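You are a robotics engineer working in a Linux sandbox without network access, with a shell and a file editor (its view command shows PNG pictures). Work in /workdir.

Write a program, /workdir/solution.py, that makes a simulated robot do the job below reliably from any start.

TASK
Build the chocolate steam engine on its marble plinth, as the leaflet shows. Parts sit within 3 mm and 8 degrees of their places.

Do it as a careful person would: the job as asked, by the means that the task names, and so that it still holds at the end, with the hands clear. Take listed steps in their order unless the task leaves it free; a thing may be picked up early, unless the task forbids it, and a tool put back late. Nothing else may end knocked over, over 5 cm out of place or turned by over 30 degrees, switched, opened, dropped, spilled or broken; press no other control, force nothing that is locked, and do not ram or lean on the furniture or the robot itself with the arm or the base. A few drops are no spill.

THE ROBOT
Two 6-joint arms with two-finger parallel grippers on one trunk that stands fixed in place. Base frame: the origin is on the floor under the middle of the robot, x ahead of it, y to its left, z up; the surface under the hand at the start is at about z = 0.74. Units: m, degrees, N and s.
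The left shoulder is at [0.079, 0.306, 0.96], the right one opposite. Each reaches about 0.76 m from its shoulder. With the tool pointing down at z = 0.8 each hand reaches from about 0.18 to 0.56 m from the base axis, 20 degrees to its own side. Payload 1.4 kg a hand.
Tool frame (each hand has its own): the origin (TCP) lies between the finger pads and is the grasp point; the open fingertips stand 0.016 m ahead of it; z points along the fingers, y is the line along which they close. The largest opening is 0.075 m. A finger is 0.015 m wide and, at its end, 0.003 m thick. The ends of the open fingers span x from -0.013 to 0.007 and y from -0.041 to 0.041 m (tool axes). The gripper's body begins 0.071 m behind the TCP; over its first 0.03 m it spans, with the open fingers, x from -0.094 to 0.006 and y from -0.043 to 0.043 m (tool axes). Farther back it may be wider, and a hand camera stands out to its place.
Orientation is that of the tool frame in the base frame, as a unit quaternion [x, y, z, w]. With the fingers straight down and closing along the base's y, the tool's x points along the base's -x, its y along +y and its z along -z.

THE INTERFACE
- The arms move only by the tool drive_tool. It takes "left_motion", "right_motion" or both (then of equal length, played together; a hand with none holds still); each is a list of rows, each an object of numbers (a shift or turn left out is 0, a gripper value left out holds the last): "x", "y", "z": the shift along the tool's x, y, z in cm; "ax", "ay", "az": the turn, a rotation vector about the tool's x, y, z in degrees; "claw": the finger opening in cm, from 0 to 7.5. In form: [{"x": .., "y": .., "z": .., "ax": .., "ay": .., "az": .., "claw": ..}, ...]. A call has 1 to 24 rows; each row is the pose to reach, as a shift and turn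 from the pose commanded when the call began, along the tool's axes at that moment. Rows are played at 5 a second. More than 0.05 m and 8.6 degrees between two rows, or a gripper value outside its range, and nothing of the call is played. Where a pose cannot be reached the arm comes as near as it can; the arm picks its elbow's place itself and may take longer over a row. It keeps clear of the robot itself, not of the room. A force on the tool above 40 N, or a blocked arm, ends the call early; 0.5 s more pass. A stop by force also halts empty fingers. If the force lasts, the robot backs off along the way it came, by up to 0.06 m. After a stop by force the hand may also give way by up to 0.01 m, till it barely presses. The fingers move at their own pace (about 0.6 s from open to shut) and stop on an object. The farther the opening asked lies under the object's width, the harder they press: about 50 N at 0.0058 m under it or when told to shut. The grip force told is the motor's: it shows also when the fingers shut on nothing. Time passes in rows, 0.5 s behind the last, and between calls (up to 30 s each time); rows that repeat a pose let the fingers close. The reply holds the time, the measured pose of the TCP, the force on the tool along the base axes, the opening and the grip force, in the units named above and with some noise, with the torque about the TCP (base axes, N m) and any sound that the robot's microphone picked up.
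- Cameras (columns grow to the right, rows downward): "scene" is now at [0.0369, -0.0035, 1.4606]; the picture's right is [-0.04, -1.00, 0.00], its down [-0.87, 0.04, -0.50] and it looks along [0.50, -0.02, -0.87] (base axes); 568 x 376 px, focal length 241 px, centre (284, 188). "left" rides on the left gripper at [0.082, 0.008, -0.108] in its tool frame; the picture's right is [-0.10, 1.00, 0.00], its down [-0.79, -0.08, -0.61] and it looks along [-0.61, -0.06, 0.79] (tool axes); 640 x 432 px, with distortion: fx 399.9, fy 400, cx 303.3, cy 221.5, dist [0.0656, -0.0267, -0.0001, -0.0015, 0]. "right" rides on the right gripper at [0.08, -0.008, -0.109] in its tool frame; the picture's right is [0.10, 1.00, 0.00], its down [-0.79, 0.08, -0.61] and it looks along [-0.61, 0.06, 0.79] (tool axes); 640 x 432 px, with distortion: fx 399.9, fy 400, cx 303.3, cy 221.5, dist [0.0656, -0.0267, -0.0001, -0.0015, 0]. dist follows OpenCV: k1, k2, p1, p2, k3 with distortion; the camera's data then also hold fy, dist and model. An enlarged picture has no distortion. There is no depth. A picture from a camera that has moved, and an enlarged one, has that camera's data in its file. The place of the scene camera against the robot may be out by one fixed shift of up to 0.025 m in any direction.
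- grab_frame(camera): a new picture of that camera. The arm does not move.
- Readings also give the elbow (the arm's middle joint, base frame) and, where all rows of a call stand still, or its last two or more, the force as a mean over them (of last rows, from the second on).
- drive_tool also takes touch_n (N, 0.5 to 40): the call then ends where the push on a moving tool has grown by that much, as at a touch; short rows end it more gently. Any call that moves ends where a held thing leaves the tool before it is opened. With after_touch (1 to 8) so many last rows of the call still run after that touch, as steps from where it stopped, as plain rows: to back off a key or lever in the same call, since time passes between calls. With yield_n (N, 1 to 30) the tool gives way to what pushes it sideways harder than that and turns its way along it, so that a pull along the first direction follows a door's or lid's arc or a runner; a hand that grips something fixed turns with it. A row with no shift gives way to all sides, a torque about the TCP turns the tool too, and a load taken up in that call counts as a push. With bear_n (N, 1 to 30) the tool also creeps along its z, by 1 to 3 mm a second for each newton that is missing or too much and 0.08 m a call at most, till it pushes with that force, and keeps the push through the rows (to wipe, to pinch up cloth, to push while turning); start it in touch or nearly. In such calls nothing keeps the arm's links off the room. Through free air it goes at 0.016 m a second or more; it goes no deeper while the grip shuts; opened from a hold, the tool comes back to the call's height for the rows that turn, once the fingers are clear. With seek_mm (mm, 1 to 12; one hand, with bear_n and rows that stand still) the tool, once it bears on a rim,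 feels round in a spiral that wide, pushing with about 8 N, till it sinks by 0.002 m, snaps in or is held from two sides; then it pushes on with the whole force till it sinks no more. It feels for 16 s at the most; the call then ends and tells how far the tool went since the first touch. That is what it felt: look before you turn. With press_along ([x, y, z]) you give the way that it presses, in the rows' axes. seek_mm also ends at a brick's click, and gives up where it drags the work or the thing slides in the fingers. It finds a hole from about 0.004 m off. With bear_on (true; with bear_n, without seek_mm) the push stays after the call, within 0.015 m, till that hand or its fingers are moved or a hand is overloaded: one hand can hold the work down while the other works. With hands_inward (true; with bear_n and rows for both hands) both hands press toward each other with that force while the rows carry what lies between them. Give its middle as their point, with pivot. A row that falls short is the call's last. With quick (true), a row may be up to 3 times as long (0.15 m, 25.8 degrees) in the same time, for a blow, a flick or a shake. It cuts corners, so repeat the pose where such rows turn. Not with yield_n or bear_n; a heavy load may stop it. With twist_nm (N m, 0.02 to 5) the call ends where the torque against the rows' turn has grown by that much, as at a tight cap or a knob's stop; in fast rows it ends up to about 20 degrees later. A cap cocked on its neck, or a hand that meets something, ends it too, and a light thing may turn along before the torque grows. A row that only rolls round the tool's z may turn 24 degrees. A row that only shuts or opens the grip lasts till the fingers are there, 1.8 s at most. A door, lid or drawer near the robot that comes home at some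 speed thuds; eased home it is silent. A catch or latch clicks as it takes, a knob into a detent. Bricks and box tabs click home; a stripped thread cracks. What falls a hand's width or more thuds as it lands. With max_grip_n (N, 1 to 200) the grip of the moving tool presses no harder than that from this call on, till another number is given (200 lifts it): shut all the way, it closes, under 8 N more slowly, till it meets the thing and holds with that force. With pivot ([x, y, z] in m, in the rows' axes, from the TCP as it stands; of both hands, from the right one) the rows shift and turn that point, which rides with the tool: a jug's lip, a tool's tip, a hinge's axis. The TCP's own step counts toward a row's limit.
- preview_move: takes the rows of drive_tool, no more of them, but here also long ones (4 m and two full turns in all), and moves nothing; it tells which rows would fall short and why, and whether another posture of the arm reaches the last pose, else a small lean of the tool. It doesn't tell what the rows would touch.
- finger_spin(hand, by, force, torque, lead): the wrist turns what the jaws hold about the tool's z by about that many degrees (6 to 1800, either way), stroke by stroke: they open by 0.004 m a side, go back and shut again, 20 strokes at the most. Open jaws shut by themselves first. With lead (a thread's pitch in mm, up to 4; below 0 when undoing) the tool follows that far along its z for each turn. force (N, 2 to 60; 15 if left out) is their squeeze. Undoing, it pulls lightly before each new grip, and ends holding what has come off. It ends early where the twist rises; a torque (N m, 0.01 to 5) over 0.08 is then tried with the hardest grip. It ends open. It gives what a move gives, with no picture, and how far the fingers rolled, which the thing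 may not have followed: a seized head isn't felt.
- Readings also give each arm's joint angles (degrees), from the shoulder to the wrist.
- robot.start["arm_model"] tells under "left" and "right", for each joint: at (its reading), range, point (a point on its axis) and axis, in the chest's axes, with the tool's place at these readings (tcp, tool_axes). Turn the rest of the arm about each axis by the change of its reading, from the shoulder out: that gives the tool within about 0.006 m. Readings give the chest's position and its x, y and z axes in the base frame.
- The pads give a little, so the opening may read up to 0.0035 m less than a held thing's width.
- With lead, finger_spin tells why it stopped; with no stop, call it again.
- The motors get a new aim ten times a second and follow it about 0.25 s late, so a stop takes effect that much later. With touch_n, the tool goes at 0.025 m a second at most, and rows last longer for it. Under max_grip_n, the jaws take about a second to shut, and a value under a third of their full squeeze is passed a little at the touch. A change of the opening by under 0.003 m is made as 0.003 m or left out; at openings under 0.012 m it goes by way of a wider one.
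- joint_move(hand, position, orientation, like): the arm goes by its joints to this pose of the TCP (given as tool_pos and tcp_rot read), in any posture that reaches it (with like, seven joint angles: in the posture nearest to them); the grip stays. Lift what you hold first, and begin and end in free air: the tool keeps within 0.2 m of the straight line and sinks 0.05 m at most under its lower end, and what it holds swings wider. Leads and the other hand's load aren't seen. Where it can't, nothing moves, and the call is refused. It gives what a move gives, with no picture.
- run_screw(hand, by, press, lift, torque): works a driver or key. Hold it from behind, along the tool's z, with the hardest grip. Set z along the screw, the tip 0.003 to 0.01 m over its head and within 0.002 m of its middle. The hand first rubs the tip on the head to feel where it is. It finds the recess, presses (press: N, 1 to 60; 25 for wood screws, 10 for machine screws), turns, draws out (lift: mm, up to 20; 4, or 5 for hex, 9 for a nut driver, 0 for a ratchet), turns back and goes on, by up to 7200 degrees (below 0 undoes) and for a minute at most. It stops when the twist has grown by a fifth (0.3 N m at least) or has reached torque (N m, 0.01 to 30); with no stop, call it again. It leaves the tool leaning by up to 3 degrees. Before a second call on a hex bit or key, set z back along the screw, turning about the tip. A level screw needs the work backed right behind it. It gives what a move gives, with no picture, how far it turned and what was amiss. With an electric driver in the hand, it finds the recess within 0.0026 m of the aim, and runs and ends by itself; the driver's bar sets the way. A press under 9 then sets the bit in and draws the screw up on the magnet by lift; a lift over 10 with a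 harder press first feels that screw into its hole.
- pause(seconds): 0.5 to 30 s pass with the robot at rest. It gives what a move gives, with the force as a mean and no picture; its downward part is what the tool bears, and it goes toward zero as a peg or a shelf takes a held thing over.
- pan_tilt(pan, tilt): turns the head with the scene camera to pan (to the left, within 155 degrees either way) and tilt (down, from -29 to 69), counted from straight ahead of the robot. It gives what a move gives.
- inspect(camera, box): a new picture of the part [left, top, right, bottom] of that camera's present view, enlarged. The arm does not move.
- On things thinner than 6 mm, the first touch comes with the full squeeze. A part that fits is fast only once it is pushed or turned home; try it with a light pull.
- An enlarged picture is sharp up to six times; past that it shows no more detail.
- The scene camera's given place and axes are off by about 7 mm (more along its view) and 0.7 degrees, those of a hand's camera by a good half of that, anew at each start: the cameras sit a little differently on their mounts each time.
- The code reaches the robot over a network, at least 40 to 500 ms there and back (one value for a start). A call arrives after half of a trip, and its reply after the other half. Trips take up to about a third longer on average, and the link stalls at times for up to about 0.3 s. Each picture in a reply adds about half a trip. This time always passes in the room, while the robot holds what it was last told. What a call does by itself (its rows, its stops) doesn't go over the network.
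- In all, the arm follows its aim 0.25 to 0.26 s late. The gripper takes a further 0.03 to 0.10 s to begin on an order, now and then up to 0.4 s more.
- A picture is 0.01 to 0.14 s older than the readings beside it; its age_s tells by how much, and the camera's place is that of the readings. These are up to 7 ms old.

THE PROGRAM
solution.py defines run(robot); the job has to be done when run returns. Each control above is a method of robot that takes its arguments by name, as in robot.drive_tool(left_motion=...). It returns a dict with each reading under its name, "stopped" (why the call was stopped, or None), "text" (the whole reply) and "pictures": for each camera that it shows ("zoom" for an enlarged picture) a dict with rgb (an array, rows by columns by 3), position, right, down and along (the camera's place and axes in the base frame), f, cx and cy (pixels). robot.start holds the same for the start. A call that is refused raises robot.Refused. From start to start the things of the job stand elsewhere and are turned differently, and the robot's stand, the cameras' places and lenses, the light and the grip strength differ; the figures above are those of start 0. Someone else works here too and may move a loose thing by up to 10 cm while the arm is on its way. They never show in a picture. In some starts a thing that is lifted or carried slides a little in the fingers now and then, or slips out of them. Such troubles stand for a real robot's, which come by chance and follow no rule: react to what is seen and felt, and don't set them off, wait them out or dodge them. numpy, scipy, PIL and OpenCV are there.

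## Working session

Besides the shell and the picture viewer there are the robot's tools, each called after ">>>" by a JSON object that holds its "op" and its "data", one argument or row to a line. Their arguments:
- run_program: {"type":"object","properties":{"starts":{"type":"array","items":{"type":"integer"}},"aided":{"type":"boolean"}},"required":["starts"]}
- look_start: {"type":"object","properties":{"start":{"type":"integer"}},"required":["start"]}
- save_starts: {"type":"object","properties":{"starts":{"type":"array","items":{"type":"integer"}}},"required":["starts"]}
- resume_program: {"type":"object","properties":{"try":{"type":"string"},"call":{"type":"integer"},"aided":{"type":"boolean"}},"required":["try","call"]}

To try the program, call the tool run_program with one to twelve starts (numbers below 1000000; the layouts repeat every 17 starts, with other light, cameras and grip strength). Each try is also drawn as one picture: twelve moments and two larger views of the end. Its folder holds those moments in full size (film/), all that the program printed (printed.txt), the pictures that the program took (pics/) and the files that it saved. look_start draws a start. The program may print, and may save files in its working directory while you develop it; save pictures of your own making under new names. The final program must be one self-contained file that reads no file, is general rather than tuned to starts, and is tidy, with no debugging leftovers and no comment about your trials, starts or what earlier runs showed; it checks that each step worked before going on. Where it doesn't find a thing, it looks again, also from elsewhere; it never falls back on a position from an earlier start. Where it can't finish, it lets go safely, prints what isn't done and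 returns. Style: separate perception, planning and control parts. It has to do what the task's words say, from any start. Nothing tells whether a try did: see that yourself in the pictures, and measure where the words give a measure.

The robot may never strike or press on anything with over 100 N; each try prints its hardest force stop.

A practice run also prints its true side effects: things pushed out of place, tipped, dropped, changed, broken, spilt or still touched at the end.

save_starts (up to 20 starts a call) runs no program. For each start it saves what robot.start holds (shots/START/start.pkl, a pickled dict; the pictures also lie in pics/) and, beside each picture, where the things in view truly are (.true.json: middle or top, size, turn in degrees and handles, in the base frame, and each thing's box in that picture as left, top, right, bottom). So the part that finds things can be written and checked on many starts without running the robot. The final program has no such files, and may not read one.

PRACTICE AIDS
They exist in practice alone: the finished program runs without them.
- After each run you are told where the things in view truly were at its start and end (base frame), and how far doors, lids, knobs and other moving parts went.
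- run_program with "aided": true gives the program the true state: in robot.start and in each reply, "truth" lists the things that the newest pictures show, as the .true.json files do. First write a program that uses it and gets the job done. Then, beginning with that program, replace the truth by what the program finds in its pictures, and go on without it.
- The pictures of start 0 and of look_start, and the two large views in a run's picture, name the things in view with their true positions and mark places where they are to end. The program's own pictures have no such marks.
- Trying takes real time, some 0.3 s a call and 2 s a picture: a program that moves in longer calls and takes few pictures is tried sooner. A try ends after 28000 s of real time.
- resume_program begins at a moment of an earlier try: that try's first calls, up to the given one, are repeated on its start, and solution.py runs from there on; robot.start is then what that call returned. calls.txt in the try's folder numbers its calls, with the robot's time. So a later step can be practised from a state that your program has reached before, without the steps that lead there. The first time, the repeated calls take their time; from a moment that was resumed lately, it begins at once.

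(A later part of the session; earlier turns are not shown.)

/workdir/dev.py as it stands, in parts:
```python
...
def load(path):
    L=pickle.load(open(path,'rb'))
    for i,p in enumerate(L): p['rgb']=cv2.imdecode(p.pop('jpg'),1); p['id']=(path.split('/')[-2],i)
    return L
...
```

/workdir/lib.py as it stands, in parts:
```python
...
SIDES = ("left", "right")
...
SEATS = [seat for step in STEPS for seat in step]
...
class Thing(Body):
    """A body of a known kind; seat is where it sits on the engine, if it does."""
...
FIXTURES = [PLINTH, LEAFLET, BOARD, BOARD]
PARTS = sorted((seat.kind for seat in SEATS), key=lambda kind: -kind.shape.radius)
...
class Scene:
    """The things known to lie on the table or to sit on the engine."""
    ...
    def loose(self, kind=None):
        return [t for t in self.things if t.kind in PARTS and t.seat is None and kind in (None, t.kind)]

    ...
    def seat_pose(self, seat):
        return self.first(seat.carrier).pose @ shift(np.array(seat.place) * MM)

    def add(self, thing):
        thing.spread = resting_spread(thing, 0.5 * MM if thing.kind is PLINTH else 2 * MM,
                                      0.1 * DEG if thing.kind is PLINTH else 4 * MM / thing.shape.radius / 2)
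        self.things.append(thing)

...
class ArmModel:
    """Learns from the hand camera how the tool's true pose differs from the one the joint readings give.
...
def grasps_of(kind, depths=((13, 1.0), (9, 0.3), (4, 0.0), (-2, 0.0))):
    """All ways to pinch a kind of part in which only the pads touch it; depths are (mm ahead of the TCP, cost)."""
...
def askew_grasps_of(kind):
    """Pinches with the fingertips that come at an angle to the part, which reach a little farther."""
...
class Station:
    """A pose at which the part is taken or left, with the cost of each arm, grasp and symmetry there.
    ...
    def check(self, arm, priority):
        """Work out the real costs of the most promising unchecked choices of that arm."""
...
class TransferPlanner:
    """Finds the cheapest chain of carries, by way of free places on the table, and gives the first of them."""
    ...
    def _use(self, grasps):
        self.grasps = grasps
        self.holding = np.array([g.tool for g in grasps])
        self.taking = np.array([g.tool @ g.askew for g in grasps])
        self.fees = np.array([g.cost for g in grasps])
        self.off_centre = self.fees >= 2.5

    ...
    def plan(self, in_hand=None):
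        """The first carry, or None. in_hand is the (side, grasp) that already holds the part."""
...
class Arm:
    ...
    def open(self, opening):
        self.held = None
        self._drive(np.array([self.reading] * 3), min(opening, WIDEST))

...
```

View /workdir/tmp/a.png

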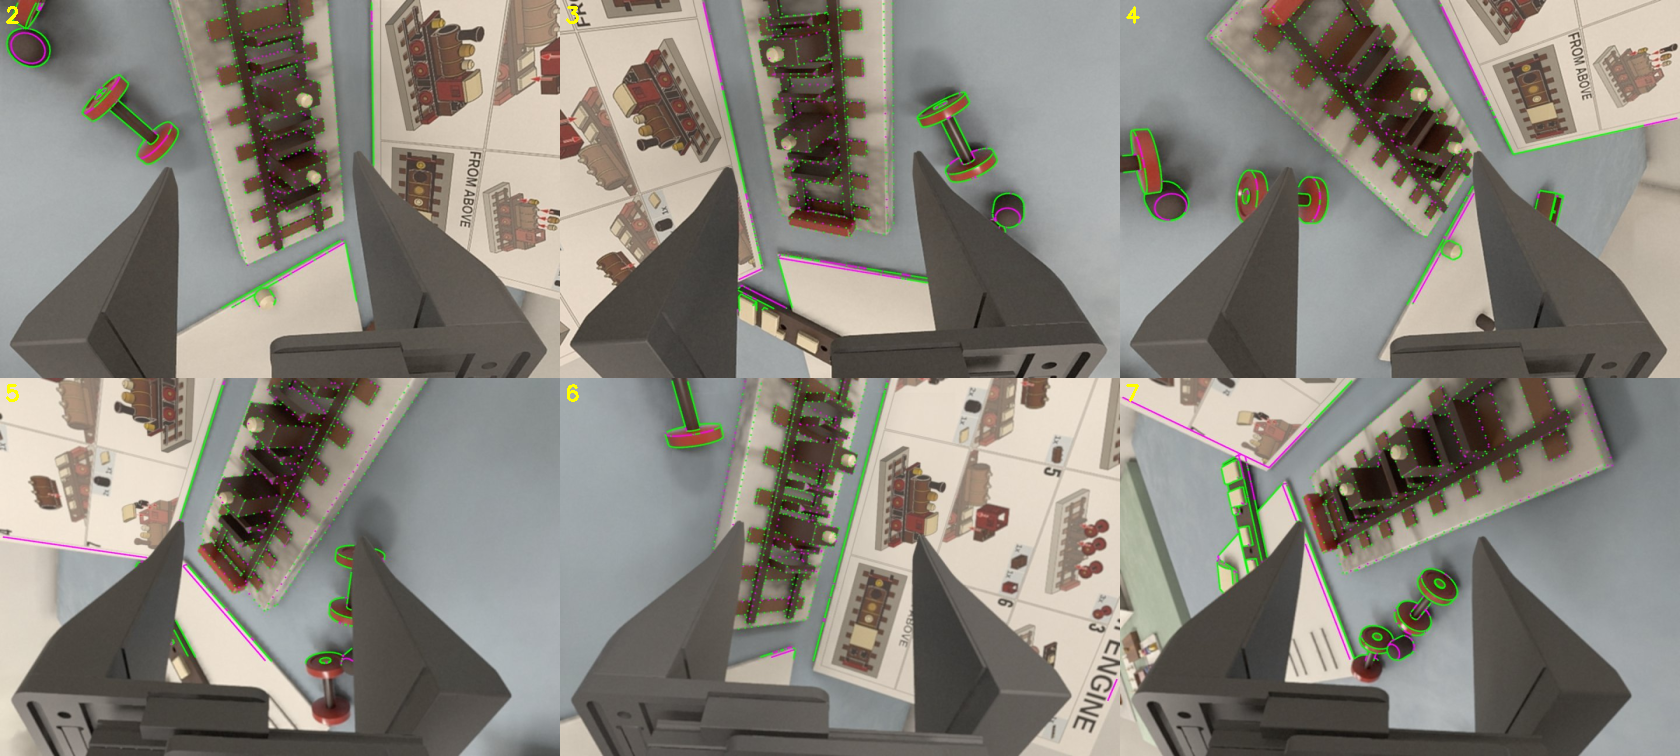

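>>> {"op": "run_program", "data": {
  "starts": [1,2,7,8,10,14,15,16]
}}

```text
start 1: the program ran to its end; ended at 81 s after 50 calls; force stops 0; side effects: none; picture: runs/011_start1/film.png
truly, at the start (base frame, m): marble track plinth middle [0.356, 0.115, 0.774], turned -1.0 degrees; chocolate wheelset middle [0.293, 0.236, 0.757], turned -53.0 degrees; chocolate wheelset middle [0.375, 0.222, 0.757], turned 154.0 degrees; chocolate wheelset middle [0.333, 0.342, 0.757], turned -168.0 degrees; chocolate footplate middle [0.521, 0.305, 0.755], turned 84.0 degrees; chocolate boiler middle [0.754, 0.358, 0.768], turned 57.0 degrees; chocolate funnel middle [0.657, -0.43, 0.758], turned -17.0 degrees; steam dome middle [0.719, -0.282, 0.751], turned 16.0 degrees; sand dome middle [0.611, -0.151, 0.754], turned -103.0 degrees; chocolate lamp middle [0.314, -0.147, 0.75], turned 13.0 degrees; chocolate cab middle [0.622, 0.036, 0.768], turned 172.0 degrees; cab roof middle [0.548, 0.478, 0.755], turned -106.0 degrees; coal bunker middle [0.402, -0.166, 0.756], turned -61.0 degrees; coal truffle middle [0.535, 0.114, 0.752], turned 116.0 degrees; coal truffle middle [0.36, -0.078, 0.752], turned -12.0 degrees; parts board middle [0.54, -0.231, 0.743], turned -92.0 degrees
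truly, at the end (base frame, m): marble track plinth middle [0.356, 0.115, 0.774], turned -1.0 degrees; chocolate wheelset middle [0.293, 0.236, 0.757], turned -53.0 degrees; chocolate wheelset middle [0.375, 0.222, 0.757], turned 154.0 degrees; chocolate wheelset middle [0.333, 0.342, 0.757], turned -168.0 degrees; chocolate footplate middle [0.521, 0.305, 0.755], turned 84.0 degrees; chocolate boiler middle [0.754, 0.358, 0.768], turned 57.0 degrees; chocolate funnel middle [0.657, -0.43, 0.758], turned -17.0 degrees; steam dome middle [0.719, -0.282, 0.751], turned 16.0 degrees; sand dome middle [0.611, -0.151, 0.754], turned -103.0 degrees; chocolate cab middle [0.622, 0.036, 0.768], turned 172.0 degrees; cab roof middle [0.548, 0.478, 0.755], turned -106.0 degrees; coal truffle middle [0.535, 0.114, 0.752], turned 116.0 degrees; parts board middle [0.54, -0.231, 0.743], turned -92.0 degrees; parts board middle [0.53, 0.345, 0.745], turned -90.0 degrees
missing []

start 2: the program ran to its end; ended at 86 s after 49 calls; force stops 0; side effects: none; picture: runs/011_start2/film.png
truly, at the start (base frame, m): marble track plinth middle [0.478, 0.095, 0.774], turned 92.0 degrees; chocolate wheelset middle [0.498, 0.376, 0.763], turned 31.0 degrees; chocolate wheelset middle [0.596, 0.446, 0.763], turned -179.0 degrees; chocolate wheelset middle [0.345, 0.466, 0.757], turned 163.0 degrees; chocolate footplate middle [0.76, 0.412, 0.754], turned -171.0 degrees; chocolate boiler middle [0.387, 0.284, 0.768], turned 93.0 degrees; chocolate funnel middle [0.531, -0.181, 0.764], turned -173.0 degrees; steam dome middle [0.535, -0.42, 0.751], turned -57.0 degrees; sand dome middle [0.493, -0.07, 0.754], turned 54.0 degrees; chocolate lamp middle [0.515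, -0.328, 0.756], turned -120.0 degrees; chocolate cab middle [0.46, -0.153, 0.771], turned 115.0 degrees; cab roof middle [0.638, 0.517, 0.755], turned -94.0 degrees; coal bunker middle [0.753, -0.148, 0.756], turned -117.0 degrees; coal truffle middle [0.769, -0.295, 0.752], turned 161.0 degrees; coal truffle middle [0.646, -0.349, 0.749], turned 176.0 degrees; parts board middle [0.603, 0.398, 0.745], turned -90.0 degrees
truly, at the end (base frame, m): marble track plinth middle [0.478, 0.095, 0.774], turned 92.0 degrees; chocolate wheelset middle [0.498, 0.376, 0.763], turned 31.0 degrees; chocolate wheelset middle [0.596, 0.446, 0.763], turned -179.0 degrees; chocolate wheelset middle [0.345, 0.466, 0.757], turned 163.0 degrees; chocolate footplate middle [0.76, 0.412, 0.754], turned -171.0 degrees; chocolate boiler middle [0.387, 0.284, 0.768], turned 93.0 degrees; chocolate funnel middle [0.531, -0.181, 0.764], turned -173.0 degrees; sand dome middle [0.493, -0.07, 0.754], turned 54.0 degrees; chocolate cab middle [0.46, -0.153, 0.771], turned 115.0 degrees; cab roof middle [0.638, 0.517, 0.755], turned -94.0 degrees; coal bunker middle [0.753, -0.148, 0.756], turned -117.0 degrees; parts board middle [0.603, 0.398, 0.745], turned -90.0 degrees; parts board middle [0.608, -0.194, 0.743], turned -89.0 degrees; leaflet middle [0.883, 0.121, 0.873], turned -81.0 degrees
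missing []

start 7: the program ran to its end; ended at 104 s after 52 calls; force stops 0; side effects: none; picture: runs/011_start7/film.png
truly, at the start (base frame, m): marble track plinth middle [0.517, 0.033, 0.774], turned -7.0 degrees; chocolate wheelset middle [0.489, 0.54, 0.757], turned -34.0 degrees; chocolate wheelset middle [0.532, 0.151, 0.757], turned -87.0 degrees; chocolate wheelset middle [0.424, 0.432, 0.757], turned -156.0 degrees; chocolate footplate middle [0.392, 0.241, 0.749], turned -121.0 degrees; chocolate boiler middle [0.777, 0.425, 0.773], turned -116.0 degrees; chocolate funnel middle [0.589, -0.346, 0.764], turned -7.0 degrees; steam dome middle [0.654, -0.309, 0.757], turned 105.0 degrees; sand dome middle [0.512, -0.076, 0.748], turned -89.0 degrees; chocolate cab middle [0.723, 0.035, 0.768], turned 22.0 degrees; cab roof middle [0.745, 0.307, 0.755], turned -16.0 degrees; coal bunker middle [0.496, -0.254, 0.758], turned 71.0 degrees; coal truffle middle [0.779, -0.38, 0.752], turned -91.0 degrees; coal truffle middle [0.511, -0.18, 0.758], turned 157.0 degrees; parts board middle [0.641, 0.342, 0.745], turned -91.0 degrees
truly, at the end (base frame, m): marble track plinth middle [0.517, 0.033, 0.774], turned -7.0 degrees; chocolate wheelset middle [0.489, 0.54, 0.757], turned -34.0 degrees; chocolate wheelset middle [0.532, 0.151, 0.757], turned -87.0 degrees; chocolate wheelset middle [0.424, 0.432, 0.757], turned -156.0 degrees; chocolate footplate middle [0.392, 0.241, 0.749], turned -121.0 degrees; chocolate boiler middle [0.777, 0.425, 0.773], turned -116.0 degrees; chocolate funnel middle [0.589, -0.346, 0.764], turned -7.0 degrees; steam dome middle [0.654, -0.309, 0.757], turned 105.0 degrees; sand dome middle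 [0.512, -0.076, 0.748], turned -89.0 degrees; chocolate cab middle [0.723, 0.035, 0.768], turned 22.0 degrees; cab roof middle [0.745, 0.307, 0.755], turned -16.0 degrees; coal truffle middle [0.779, -0.38, 0.752], turned -91.0 degrees; coal truffle middle [0.511, -0.18, 0.758], turned 157.0 degrees; parts board middle [0.597, -0.286, 0.743], turned -96.0 degrees; parts board middle [0.641, 0.342, 0.745], turned -91.0 degrees
missing []

start 8: the program ran to its end; ended at 78 s after 51 calls; force stops 0; side effects: none; picture: runs/011_start8/film.png
truly, at the start (base frame, m): marble track plinth middle [0.376, 0.22, 0.774], turned -4.0 degrees; chocolate wheelset middle [0.63, 0.294, 0.757], turned -79.0 degrees; chocolate wheelset middle [0.616, 0.449, 0.763], turned -149.0 degrees; chocolate wheelset middle [0.41, 0.507, 0.757], turned -132.0 degrees; chocolate footplate middle [0.595, 0.638, 0.754], turned 74.0 degrees; chocolate boiler middle [0.712, 0.552, 0.774], turned 70.0 degrees; chocolate funnel middle [0.327, 0.071, 0.758], turned -144.0 degrees; steam dome middle [0.511, 0.044, 0.757], turned -34.0 degrees; chocolate lamp middle [0.651, -0.051, 0.756], turned 62.0 degrees; chocolate cab middle [0.578, 0.206, 0.768], turned -74.0 degrees; cab roof middle [0.463, 0.373, 0.749], turned 0.0 degrees; coal bunker middle [0.519, -0.308, 0.752], turned 135.0 degrees; coal truffle middle [0.485, -0.028, 0.758], turned 25.0 degrees; coal truffle middle [0.514, 0.092, 0.758], turned -179.0 degrees; parts board middle [0.592, -0.026, 0.743], turned -92.0 degrees; parts board middle [0.599, 0.492, 0.745], turned -87.0 degrees
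truly, at the end (base frame, m): marble track plinth middle [0.376, 0.22, 0.774], turned -4.0 degrees; chocolate wheelset middle [0.63, 0.294, 0.757], turned -79.0 degrees; chocolate wheelset middle [0.616, 0.449, 0.763], turned -149.0 degrees; chocolate wheelset middle [0.41, 0.507, 0.757], turned -132.0 degrees; chocolate footplate middle [0.595, 0.638, 0.754], turned 74.0 degrees; chocolate boiler middle [0.712, 0.552, 0.774], turned 70.0 degrees; chocolate funnel middle [0.327, 0.071, 0.758], turned -144.0 degrees; steam dome middle [0.511, 0.044, 0.757], turned -34.0 degrees; chocolate cab middle [0.578, 0.206, 0.768], turned -74.0 degrees; cab roof middle [0.463, 0.373, 0.749], turned 0.0 degrees; coal truffle middle [0.514, 0.092, 0.758], turned -179.0 degrees; parts board middle [0.592, -0.026, 0.743], turned -92.0 degrees
missing []

start 10: the program ran to its end; ended at 105 s after 52 calls; force stops 0; side effects: none; picture: runs/011_start10/film.png
truly, at the start (base frame, m): marble track plinth middle [0.482, 0.037, 0.774], turned -93.0 degrees; chocolate wheelset middle [0.37, 0.12, 0.757], turned 48.0 degrees; chocolate wheelset middle [0.519, 0.424, 0.763], turned 0.0 degrees; chocolate wheelset middle [0.28, 0.4, 0.757], turned 148.0 degrees; chocolate footplate middle [0.634, 0.207, 0.755], turned 86.0 degrees; chocolate boiler middle [0.742, 0.397, 0.768], turned -53.0 degrees; chocolate funnel middle [0.476, -0.438, 0.751], turned -167.0 degrees; steam dome middle [0.27, -0.232, 0.751], turned -17.0 degrees; sand dome middle [0.354, -0.159, 0.748], turned 162.0 degrees; chocolate lamp middle [0.638, -0.099, 0.75], turned -14.0 degrees; chocolate cab middle [0.812, -0.222, 0.768], turned 149.0 degrees; cab roof middle [0.336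, 0.513, 0.749], turned -173.0 degrees; coal bunker middle [0.622, -0.02, 0.752], turned 108.0 degrees; coal truffle middle [0.506, -0.258, 0.758], turned 139.0 degrees; coal truffle middle [0.599, -0.241, 0.758], turned 107.0 degrees; parts board middle [0.55, 0.323, 0.745], turned -86.0 degrees
truly, at the end (base frame, m): marble track plinth middle [0.482, 0.037, 0.774], turned -93.0 degrees; chocolate wheelset middle [0.37, 0.12, 0.757], turned 48.0 degrees; chocolate wheelset middle [0.519, 0.424, 0.763], turned 0.0 degrees; chocolate wheelset middle [0.28, 0.4, 0.757], turned 148.0 degrees; chocolate footplate middle [0.634, 0.207, 0.755], turned 86.0 degrees; chocolate boiler middle [0.742, 0.397, 0.768], turned -53.0 degrees; steam dome middle [0.27, -0.232, 0.751], turned -17.0 degrees; sand dome middle [0.354, -0.159, 0.748], turned 162.0 degrees; chocolate cab middle [0.812, -0.222, 0.768], turned 149.0 degrees; cab roof middle [0.336, 0.513, 0.749], turned -173.0 degrees; coal bunker middle [0.622, -0.02, 0.752], turned 108.0 degrees; coal truffle middle [0.506, -0.258, 0.758], turned 139.0 degrees; parts board middle [0.52, -0.284, 0.743], turned -88.0 degrees; leaflet middle [0.82, 0.064, 0.873], turned -83.0 degrees; parts board middle [0.55, 0.323, 0.745], turned -86.0 degrees
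missing []

start 14: the program ran to its end; ended at 81 s after 48 calls; force stops 0; side effects: none; picture: runs/011_start14/film.png
truly, at the start (base frame, m): marble track plinth middle [0.49, 0.15, 0.774], turned -90.0 degrees; chocolate wheelset middle [0.289, 0.426, 0.757], turned 137.0 degrees; chocolate wheelset middle [0.64, 0.168, 0.757], turned -150.0 degrees; chocolate wheelset middle [0.37, 0.101, 0.757], turned -87.0 degrees; chocolate footplate middle [0.527, 0.435, 0.755], turned -89.0 degrees; chocolate boiler middle [0.464, 0.623, 0.768], turned -159.0 degrees; chocolate funnel middle [0.574, 0.007, 0.758], turned 88.0 degrees; steam dome middle [0.403, 0.196, 0.751], turned 133.0 degrees; sand dome middle [0.387, -0.225, 0.748], turned -16.0 degrees; chocolate cab middle [0.471, -0.269, 0.774], turned -11.0 degrees; cab roof middle [0.75, 0.398, 0.749], turned 84.0 degrees; coal bunker middle [0.466, -0.031, 0.758], turned 126.0 degrees; coal truffle middle [0.302, -0.047, 0.752], turned 100.0 degrees; coal truffle middle [0.426, -0.173, 0.758], turned 98.0 degrees; parts board middle [0.545, -0.147, 0.743], turned -88.0 degrees; parts board middle [0.528, 0.431, 0.745], turned -89.0 degrees
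truly, at the end (base frame, m): marble track plinth middle [0.49, 0.15, 0.774], turned -90.0 degrees; chocolate wheelset middle [0.289, 0.426, 0.757], turned 137.0 degrees; chocolate wheelset middle [0.64, 0.168, 0.757], turned -150.0 degrees; chocolate wheelset middle [0.37, 0.101, 0.757], turned -87.0 degrees; chocolate footplate middle [0.527, 0.435, 0.755], turned -89.0 degrees; chocolate boiler middle [0.464, 0.623, 0.768], turned -159.0 degrees; chocolate funnel middle [0.574, 0.007, 0.758], turned 88.0 degrees; steam dome middle [0.403, 0.196, 0.751], turned 133.0 degrees; chocolate cab middle [0.471, -0.269, 0.774], turned -11.0 degrees; cab roof middle [0.75, 0.398, 0.749], turned 84.0 degrees; coal bunker middle [0.466, -0.031, 0.758], turned 126.0 degrees; coal truffle middle [0.302, -0.047, 0.752], turned 100.0 degrees; parts board middle [0.545, -0.147, 0.743], turned -88.0 degrees; leaflet middle [0.821, 0.112, 0.873], turned -94.0 degrees; parts board middle [0.528, 0.431, 0.745], turned -89.0 degrees
missing []

start 15: the program ran to its end; ended at 83 s after 51 calls; force stops 0; side effects: none; picture: runs/011_start15/film.png
truly, at the start (base frame, m): marble track plinth middle [0.534, -0.046, 0.774], turned -94.0 degrees; chocolate wheelset middle [0.295, 0.271, 0.757], turned -57.0 degrees; chocolate wheelset middle [0.334, -0.004, 0.757], turned -12.0 degrees; chocolate wheelset middle [0.511, 0.433, 0.757], turned 71.0 degrees; chocolate footplate middle [0.543, 0.263, 0.755], turned -89.0 degrees; chocolate boiler middle [0.64, -0.024, 0.768], turned -84.0 degrees; chocolate funnel middle [0.37, -0.354, 0.758], turned 1.0 degrees; steam dome middle [0.672, -0.198, 0.754], turned -142.0 degrees; sand dome middle [0.646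, -0.15, 0.748], turned -72.0 degrees; chocolate cab middle [0.488, -0.29, 0.774], turned -94.0 degrees; cab roof middle [0.345, 0.14, 0.749], turned -41.0 degrees; coal bunker middle [0.479, -0.492, 0.756], turned -154.0 degrees; coal truffle middle [0.551, -0.494, 0.749], turned -7.0 degrees; coal truffle middle [0.451, -0.23, 0.758], turned -166.0 degrees; parts board middle [0.561, -0.343, 0.743], turned -90.0 degrees; parts board middle [0.543, 0.259, 0.745], turned -89.0 degrees
truly, at the end (base frame, m): marble track plinth middle [0.534, -0.046, 0.774], turned -94.0 degrees; chocolate wheelset middle [0.295, 0.271, 0.757], turned -57.0 degrees; chocolate wheelset middle [0.334, -0.004, 0.757], turned -12.0 degrees; chocolate wheelset middle [0.511, 0.433, 0.757], turned 71.0 degrees; chocolate footplate middle [0.543, 0.263, 0.755], turned -89.0 degrees; chocolate boiler middle [0.64, -0.024, 0.768], turned -84.0 degrees; chocolate funnel middle [0.37, -0.354, 0.758], turned 1.0 degrees; chocolate cab middle [0.488, -0.29, 0.774], turned -94.0 degrees; cab roof middle [0.345, 0.14, 0.749], turned -41.0 degrees; coal truffle middle [0.451, -0.23, 0.758], turned -166.0 degrees; parts board middle [0.561, -0.343, 0.743], turned -90.0 degrees; leaflet middle [0.818, -0.081, 0.873], turned -93.0 degrees; parts board middle [0.543, 0.259, 0.745], turned -89.0 degrees
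missing ['sand dome']

start 16: the program ran to its end; ended at 87 s after 52 calls; force stops 0; side effects: none; picture: runs/011_start16/film.png
truly, at the start (base frame, m): marble track plinth middle [0.54, 0.028, 0.774], turned 175.0 degrees; chocolate wheelset middle [0.592, 0.103, 0.757], turned 68.0 degrees; chocolate wheelset middle [0.34, 0.289, 0.757], turned -155.0 degrees; chocolate wheelset middle [0.387, 0.392, 0.757], turned -94.0 degrees; chocolate footplate middle [0.572, 0.361, 0.755], turned 86.0 degrees; chocolate boiler middle [0.714, 0.345, 0.773], turned 166.0 degrees; chocolate funnel middle [0.708, -0.287, 0.751], turned 103.0 degrees; steam dome middle [0.742, -0.31, 0.751], turned 152.0 degrees; chocolate lamp middle [0.348, -0.295, 0.75], turned 129.0 degrees; chocolate cab middle [0.433, -0.41, 0.773], turned -57.0 degrees; cab roof middle [0.792, 0.232, 0.749], turned 16.0 degrees; coal truffle middle [0.549, -0.238, 0.758], turned -30.0 degrees; coal truffle middle [0.432, -0.099, 0.752], turned -75.0 degrees; parts board middle [0.563, -0.308, 0.743], turned -90.0 degrees; parts board middle [0.576, 0.284, 0.745], turned -87.0 degrees
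truly, at the end (base frame, m): marble track plinth middle [0.54, 0.028, 0.774], turned 175.0 degrees; chocolate wheelset middle [0.592, 0.103, 0.757], turned 68.0 degrees; chocolate wheelset middle [0.34, 0.289, 0.757], turned -155.0 degrees; chocolate wheelset middle [0.387, 0.392, 0.757], turned -94.0 degrees; chocolate footplate middle [0.572, 0.361, 0.755], turned 86.0 degrees; chocolate boiler middle [0.714, 0.345, 0.773], turned 166.0 degrees; chocolate funnel middle [0.708, -0.287, 0.751], turned 103.0 degrees; steam dome middle [0.742, -0.31, 0.751], turned 152.0 degrees; chocolate lamp middle [0.348, -0.295, 0.75], turned 129.0 degrees; chocolate cab middle [0.433, -0.41, 0.773], turned -57.0 degrees; cab roof middle [0.792, 0.232, 0.749], turned 16.0 degrees; coal truffle middle [0.432, -0.099, 0.752], turned -75.0 degrees; parts board middle [0.563, -0.308, 0.743], turned -90.0 degrees; leaflet middle [0.842, -0.049, 0.873], turned -94.0 degrees; parts board middle [0.576, 0.284, 0.745], turned -87.0 degrees
missing []
```

```bash
cd /workdir && cat > sim.py <<'E'
"""Perceived scenes (state.pkl) for planner tests."""
from dev import *
KINDS={k.name:k for k in FIXTURES+PARTS}
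def state_of(s):
    f=sorted(glob.glob(f'runs/*_start{s}/state.pkl'))[0] if isinstance(s,int) else s
    S=pickle.load(open(f,'rb')); sc=Scene(); models=[]
    for n,T,seat in S['things']:
        t=Thing(T,KINDS[n].shape,kind=KINDS[n],seat=None if seat is None else SEATS[seat]); sc.add(t)
    for side in SIDES:
        m=ArmModel(side); m.state,m.covariance,m.mount,m.last_q=S['arms'][side][:4]; models.append(m)
    return sc,models
def dry(s,only=None):
    sc,models=state_of(s); out=[]; T0=time.time()
    for seat in SEATS:
        c=sc.loose(seat.kind)
        if not c: sc.things.append(Thing(sc.seat_pose(seat),seat.kind.shape,None,seat.kind,seat)); continue
        t=c[0]; o=seat.kind.name[:4]+':'
        for n in range(4 if only is None or seat.kind.name[:4] in only else 0):
            t0=time.time(); P=TransferPlanner(sc,models,t,[seat]); p=P.plan(); dt=time.time()-t0
            if p is None:
                P._use(grasps_of(t.kind)+askew_grasps_of(t.kind)); r=[]
                for st in (Station(P,t.pose,source=True),Station(P,sc.seat_pose(seat),seat=seat)):
                    n0=int(np.isfinite(st.cost).sum())
                    for arm in (0,1):
                        for _ in range(60):
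                            if (np.isfinite(st.cost[arm])&~st.checked[arm]).any(): st.check(arm,P.fees)
                    r.append(f'{int((np.isfinite(st.cost)&st.checked).sum())}/{n0}')
                o+=f'FAIL[{r[0]},{r[1]}]'; break
            o+=f"{p.side[0]}{p.cost:.0f}"+(f"({dt:.0f}s)" if dt>5 else '')+('' if p.seat else '>')
            t.pose=p.goal
            if p.seat: break
        t.pose=sc.seat_pose(seat); t.seat=seat
        if not o.endswith(':'): out.append(o)
    print(s,' '.join(out),f'{time.time()-T0:.0f}s',flush=True)
E
cat > dry.sh <<'E'
#!/bin/bash
# dry.sh "[starts a]" "[starts b]" only
cd /workdir
for k in 1 2; do timeout 560 python3 -c "import sys; sys.path.insert(0,'/workdir')
from sim import *
for s in ${!k}: dry(s,${3:-None})" > tmp/o$k 2>&1 & done; wait; cat tmp/o1 tmp/o2
E
chmod +x dry.sh; grep -h -E "NO FIT|TROUBLE|STOP|mount False" runs/011*/log.txt; grep -h look runs/011*/log.txt | awk '{for(i=1;i<=NF;i++) if($i~/^d=/) printf "%s/%s ",substr($i,3),$(i+3)}' | sed 's/mm//g' | fold -w 200; echo; ./dry.sh "[1,2,4,7]" "[8,10,14,15,16]"
```

```text
15.0/0.88 1.1/0.88 2.5/0.91 9.2/0.89 1.8/0.94 3.8/0.88 11.8/0.80 4.5/0.92 1.4/0.87 8.7/0.89 3.6/0.90 3.5/0.91 24.0/0.79 5.8/0.93 2.6/0.91 14.9/0.88 4.3/0.88 0.6/0.92 14.2/0.88 1.9/0.82 2.2/0.81 7.6/0.
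84 2.9/0.83 3.0/0.88 15.2/0.79 2.0/0.86 2.3/0.78 12.6/0.86 5.4/0.88 2.7/0.85 15.3/0.75 3.2/0.85 2.1/0.76 8.6/0.81 5.1/0.87 1.3/0.80 6.9/0.85 3.0/0.90 1.9/0.88 3.7/0.63 4.4/0.79 1.3/0.85 15.8/0.85 1.1/
0.91 2.1/0.86 11.2/0.70 2.5/0.81 1.9/0.84 
1 whee:l0 whee:l0 whee:l0 foot:l3 boil:l14(5s)>r0 bunk:l2 cab:l3 lamp:FAIL[729/2843,0/1112] funn:r2 stea:r7 sand:r3 truf:l4 truf:l4 roof:l2 32s
2 whee:l0 whee:l1 whee:l0 foot:FAIL[0/125,117/191] boil:l0 bunk:FAIL[0/25,252/380] cab:l1 lamp:r5 funn:r1 stea:r7 sand:l2 truf:FAIL[5/1271,11/1170] truf:FAIL[0/111,0/1269] roof:l3 31s
4 whee:l5 whee:l5 whee:l4 foot:FAIL[3/209,0/0] boil:FAIL[787/1322,0/0] bunk:r13(10s)>l4 cab:r9>l5 lamp:FAIL[439/2040,8/164] funn:l4 stea:l5 sand:l5 truf:FAIL[739/2385,0/310] truf:FAIL[639/3239,0/372] roof:l3 52s
7 whee:l1 whee:l0 whee:l1 foot:l10>l4 boil:FAIL[0/12,102/109] bunk:r14(14s)>r4 cab:l21>l1 lamp:r2 funn:r1 stea:r4 sand:l2 truf:FAIL[697/3121,0/441] truf:FAIL[0/115,0/476] roof:FAIL[0/76,37/122] 46s
8 whee:l6 whee:l0 whee:l0 foot:FAIL[1/199,60/103] boil:l15(10s)>l0 bunk:r6 cab:l0 lamp:FAIL[4/401,0/845] funn:l0 stea:l1 sand:l3 truf:l4 truf:l4 roof:l0 32s
10 whee:l0 whee:l1 whee:r1 foot:FAIL[0/123,120/186] boil:FAIL[0/23,131/206] bunk:l11>r1 cab:FAIL[0/1,162/533] lamp:r9>l1 funn:r3 stea:r4 sand:l2 truf:r5 truf:FAIL[815/2875,0/1246] roof:l2 43s
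14 whee:l0 whee:l0 whee:l4 foot:l3 boil:l0 bunk:l1 cab:r2 lamp:r6>l1 funn:l1 stea:l1 sand:l4 truf:l6 truf:FAIL[1361/6265,0/1206] roof:FAIL[0/36,101/148] 23s
15 whee:l1 whee:l2 whee:r0 foot:l5 boil:FAIL[0/155,87/191] bunk:r1 cab:r1 lamp:r7>l2 funn:r1 stea:r7 truf:r4 truf:FAIL[83/1878,0/959] roof:r2 28s
16 whee:l1 whee:l5 whee:l0 foot:l13>l5 boil:l3 bunk:r1 cab:r1 lamp:FAIL[515/1976,0/177] funn:r2 stea:FAIL[0/165,67/315] sand:r5 truf:r5 truf:l4 roof:FAIL[0/12,122/205] 16s
```

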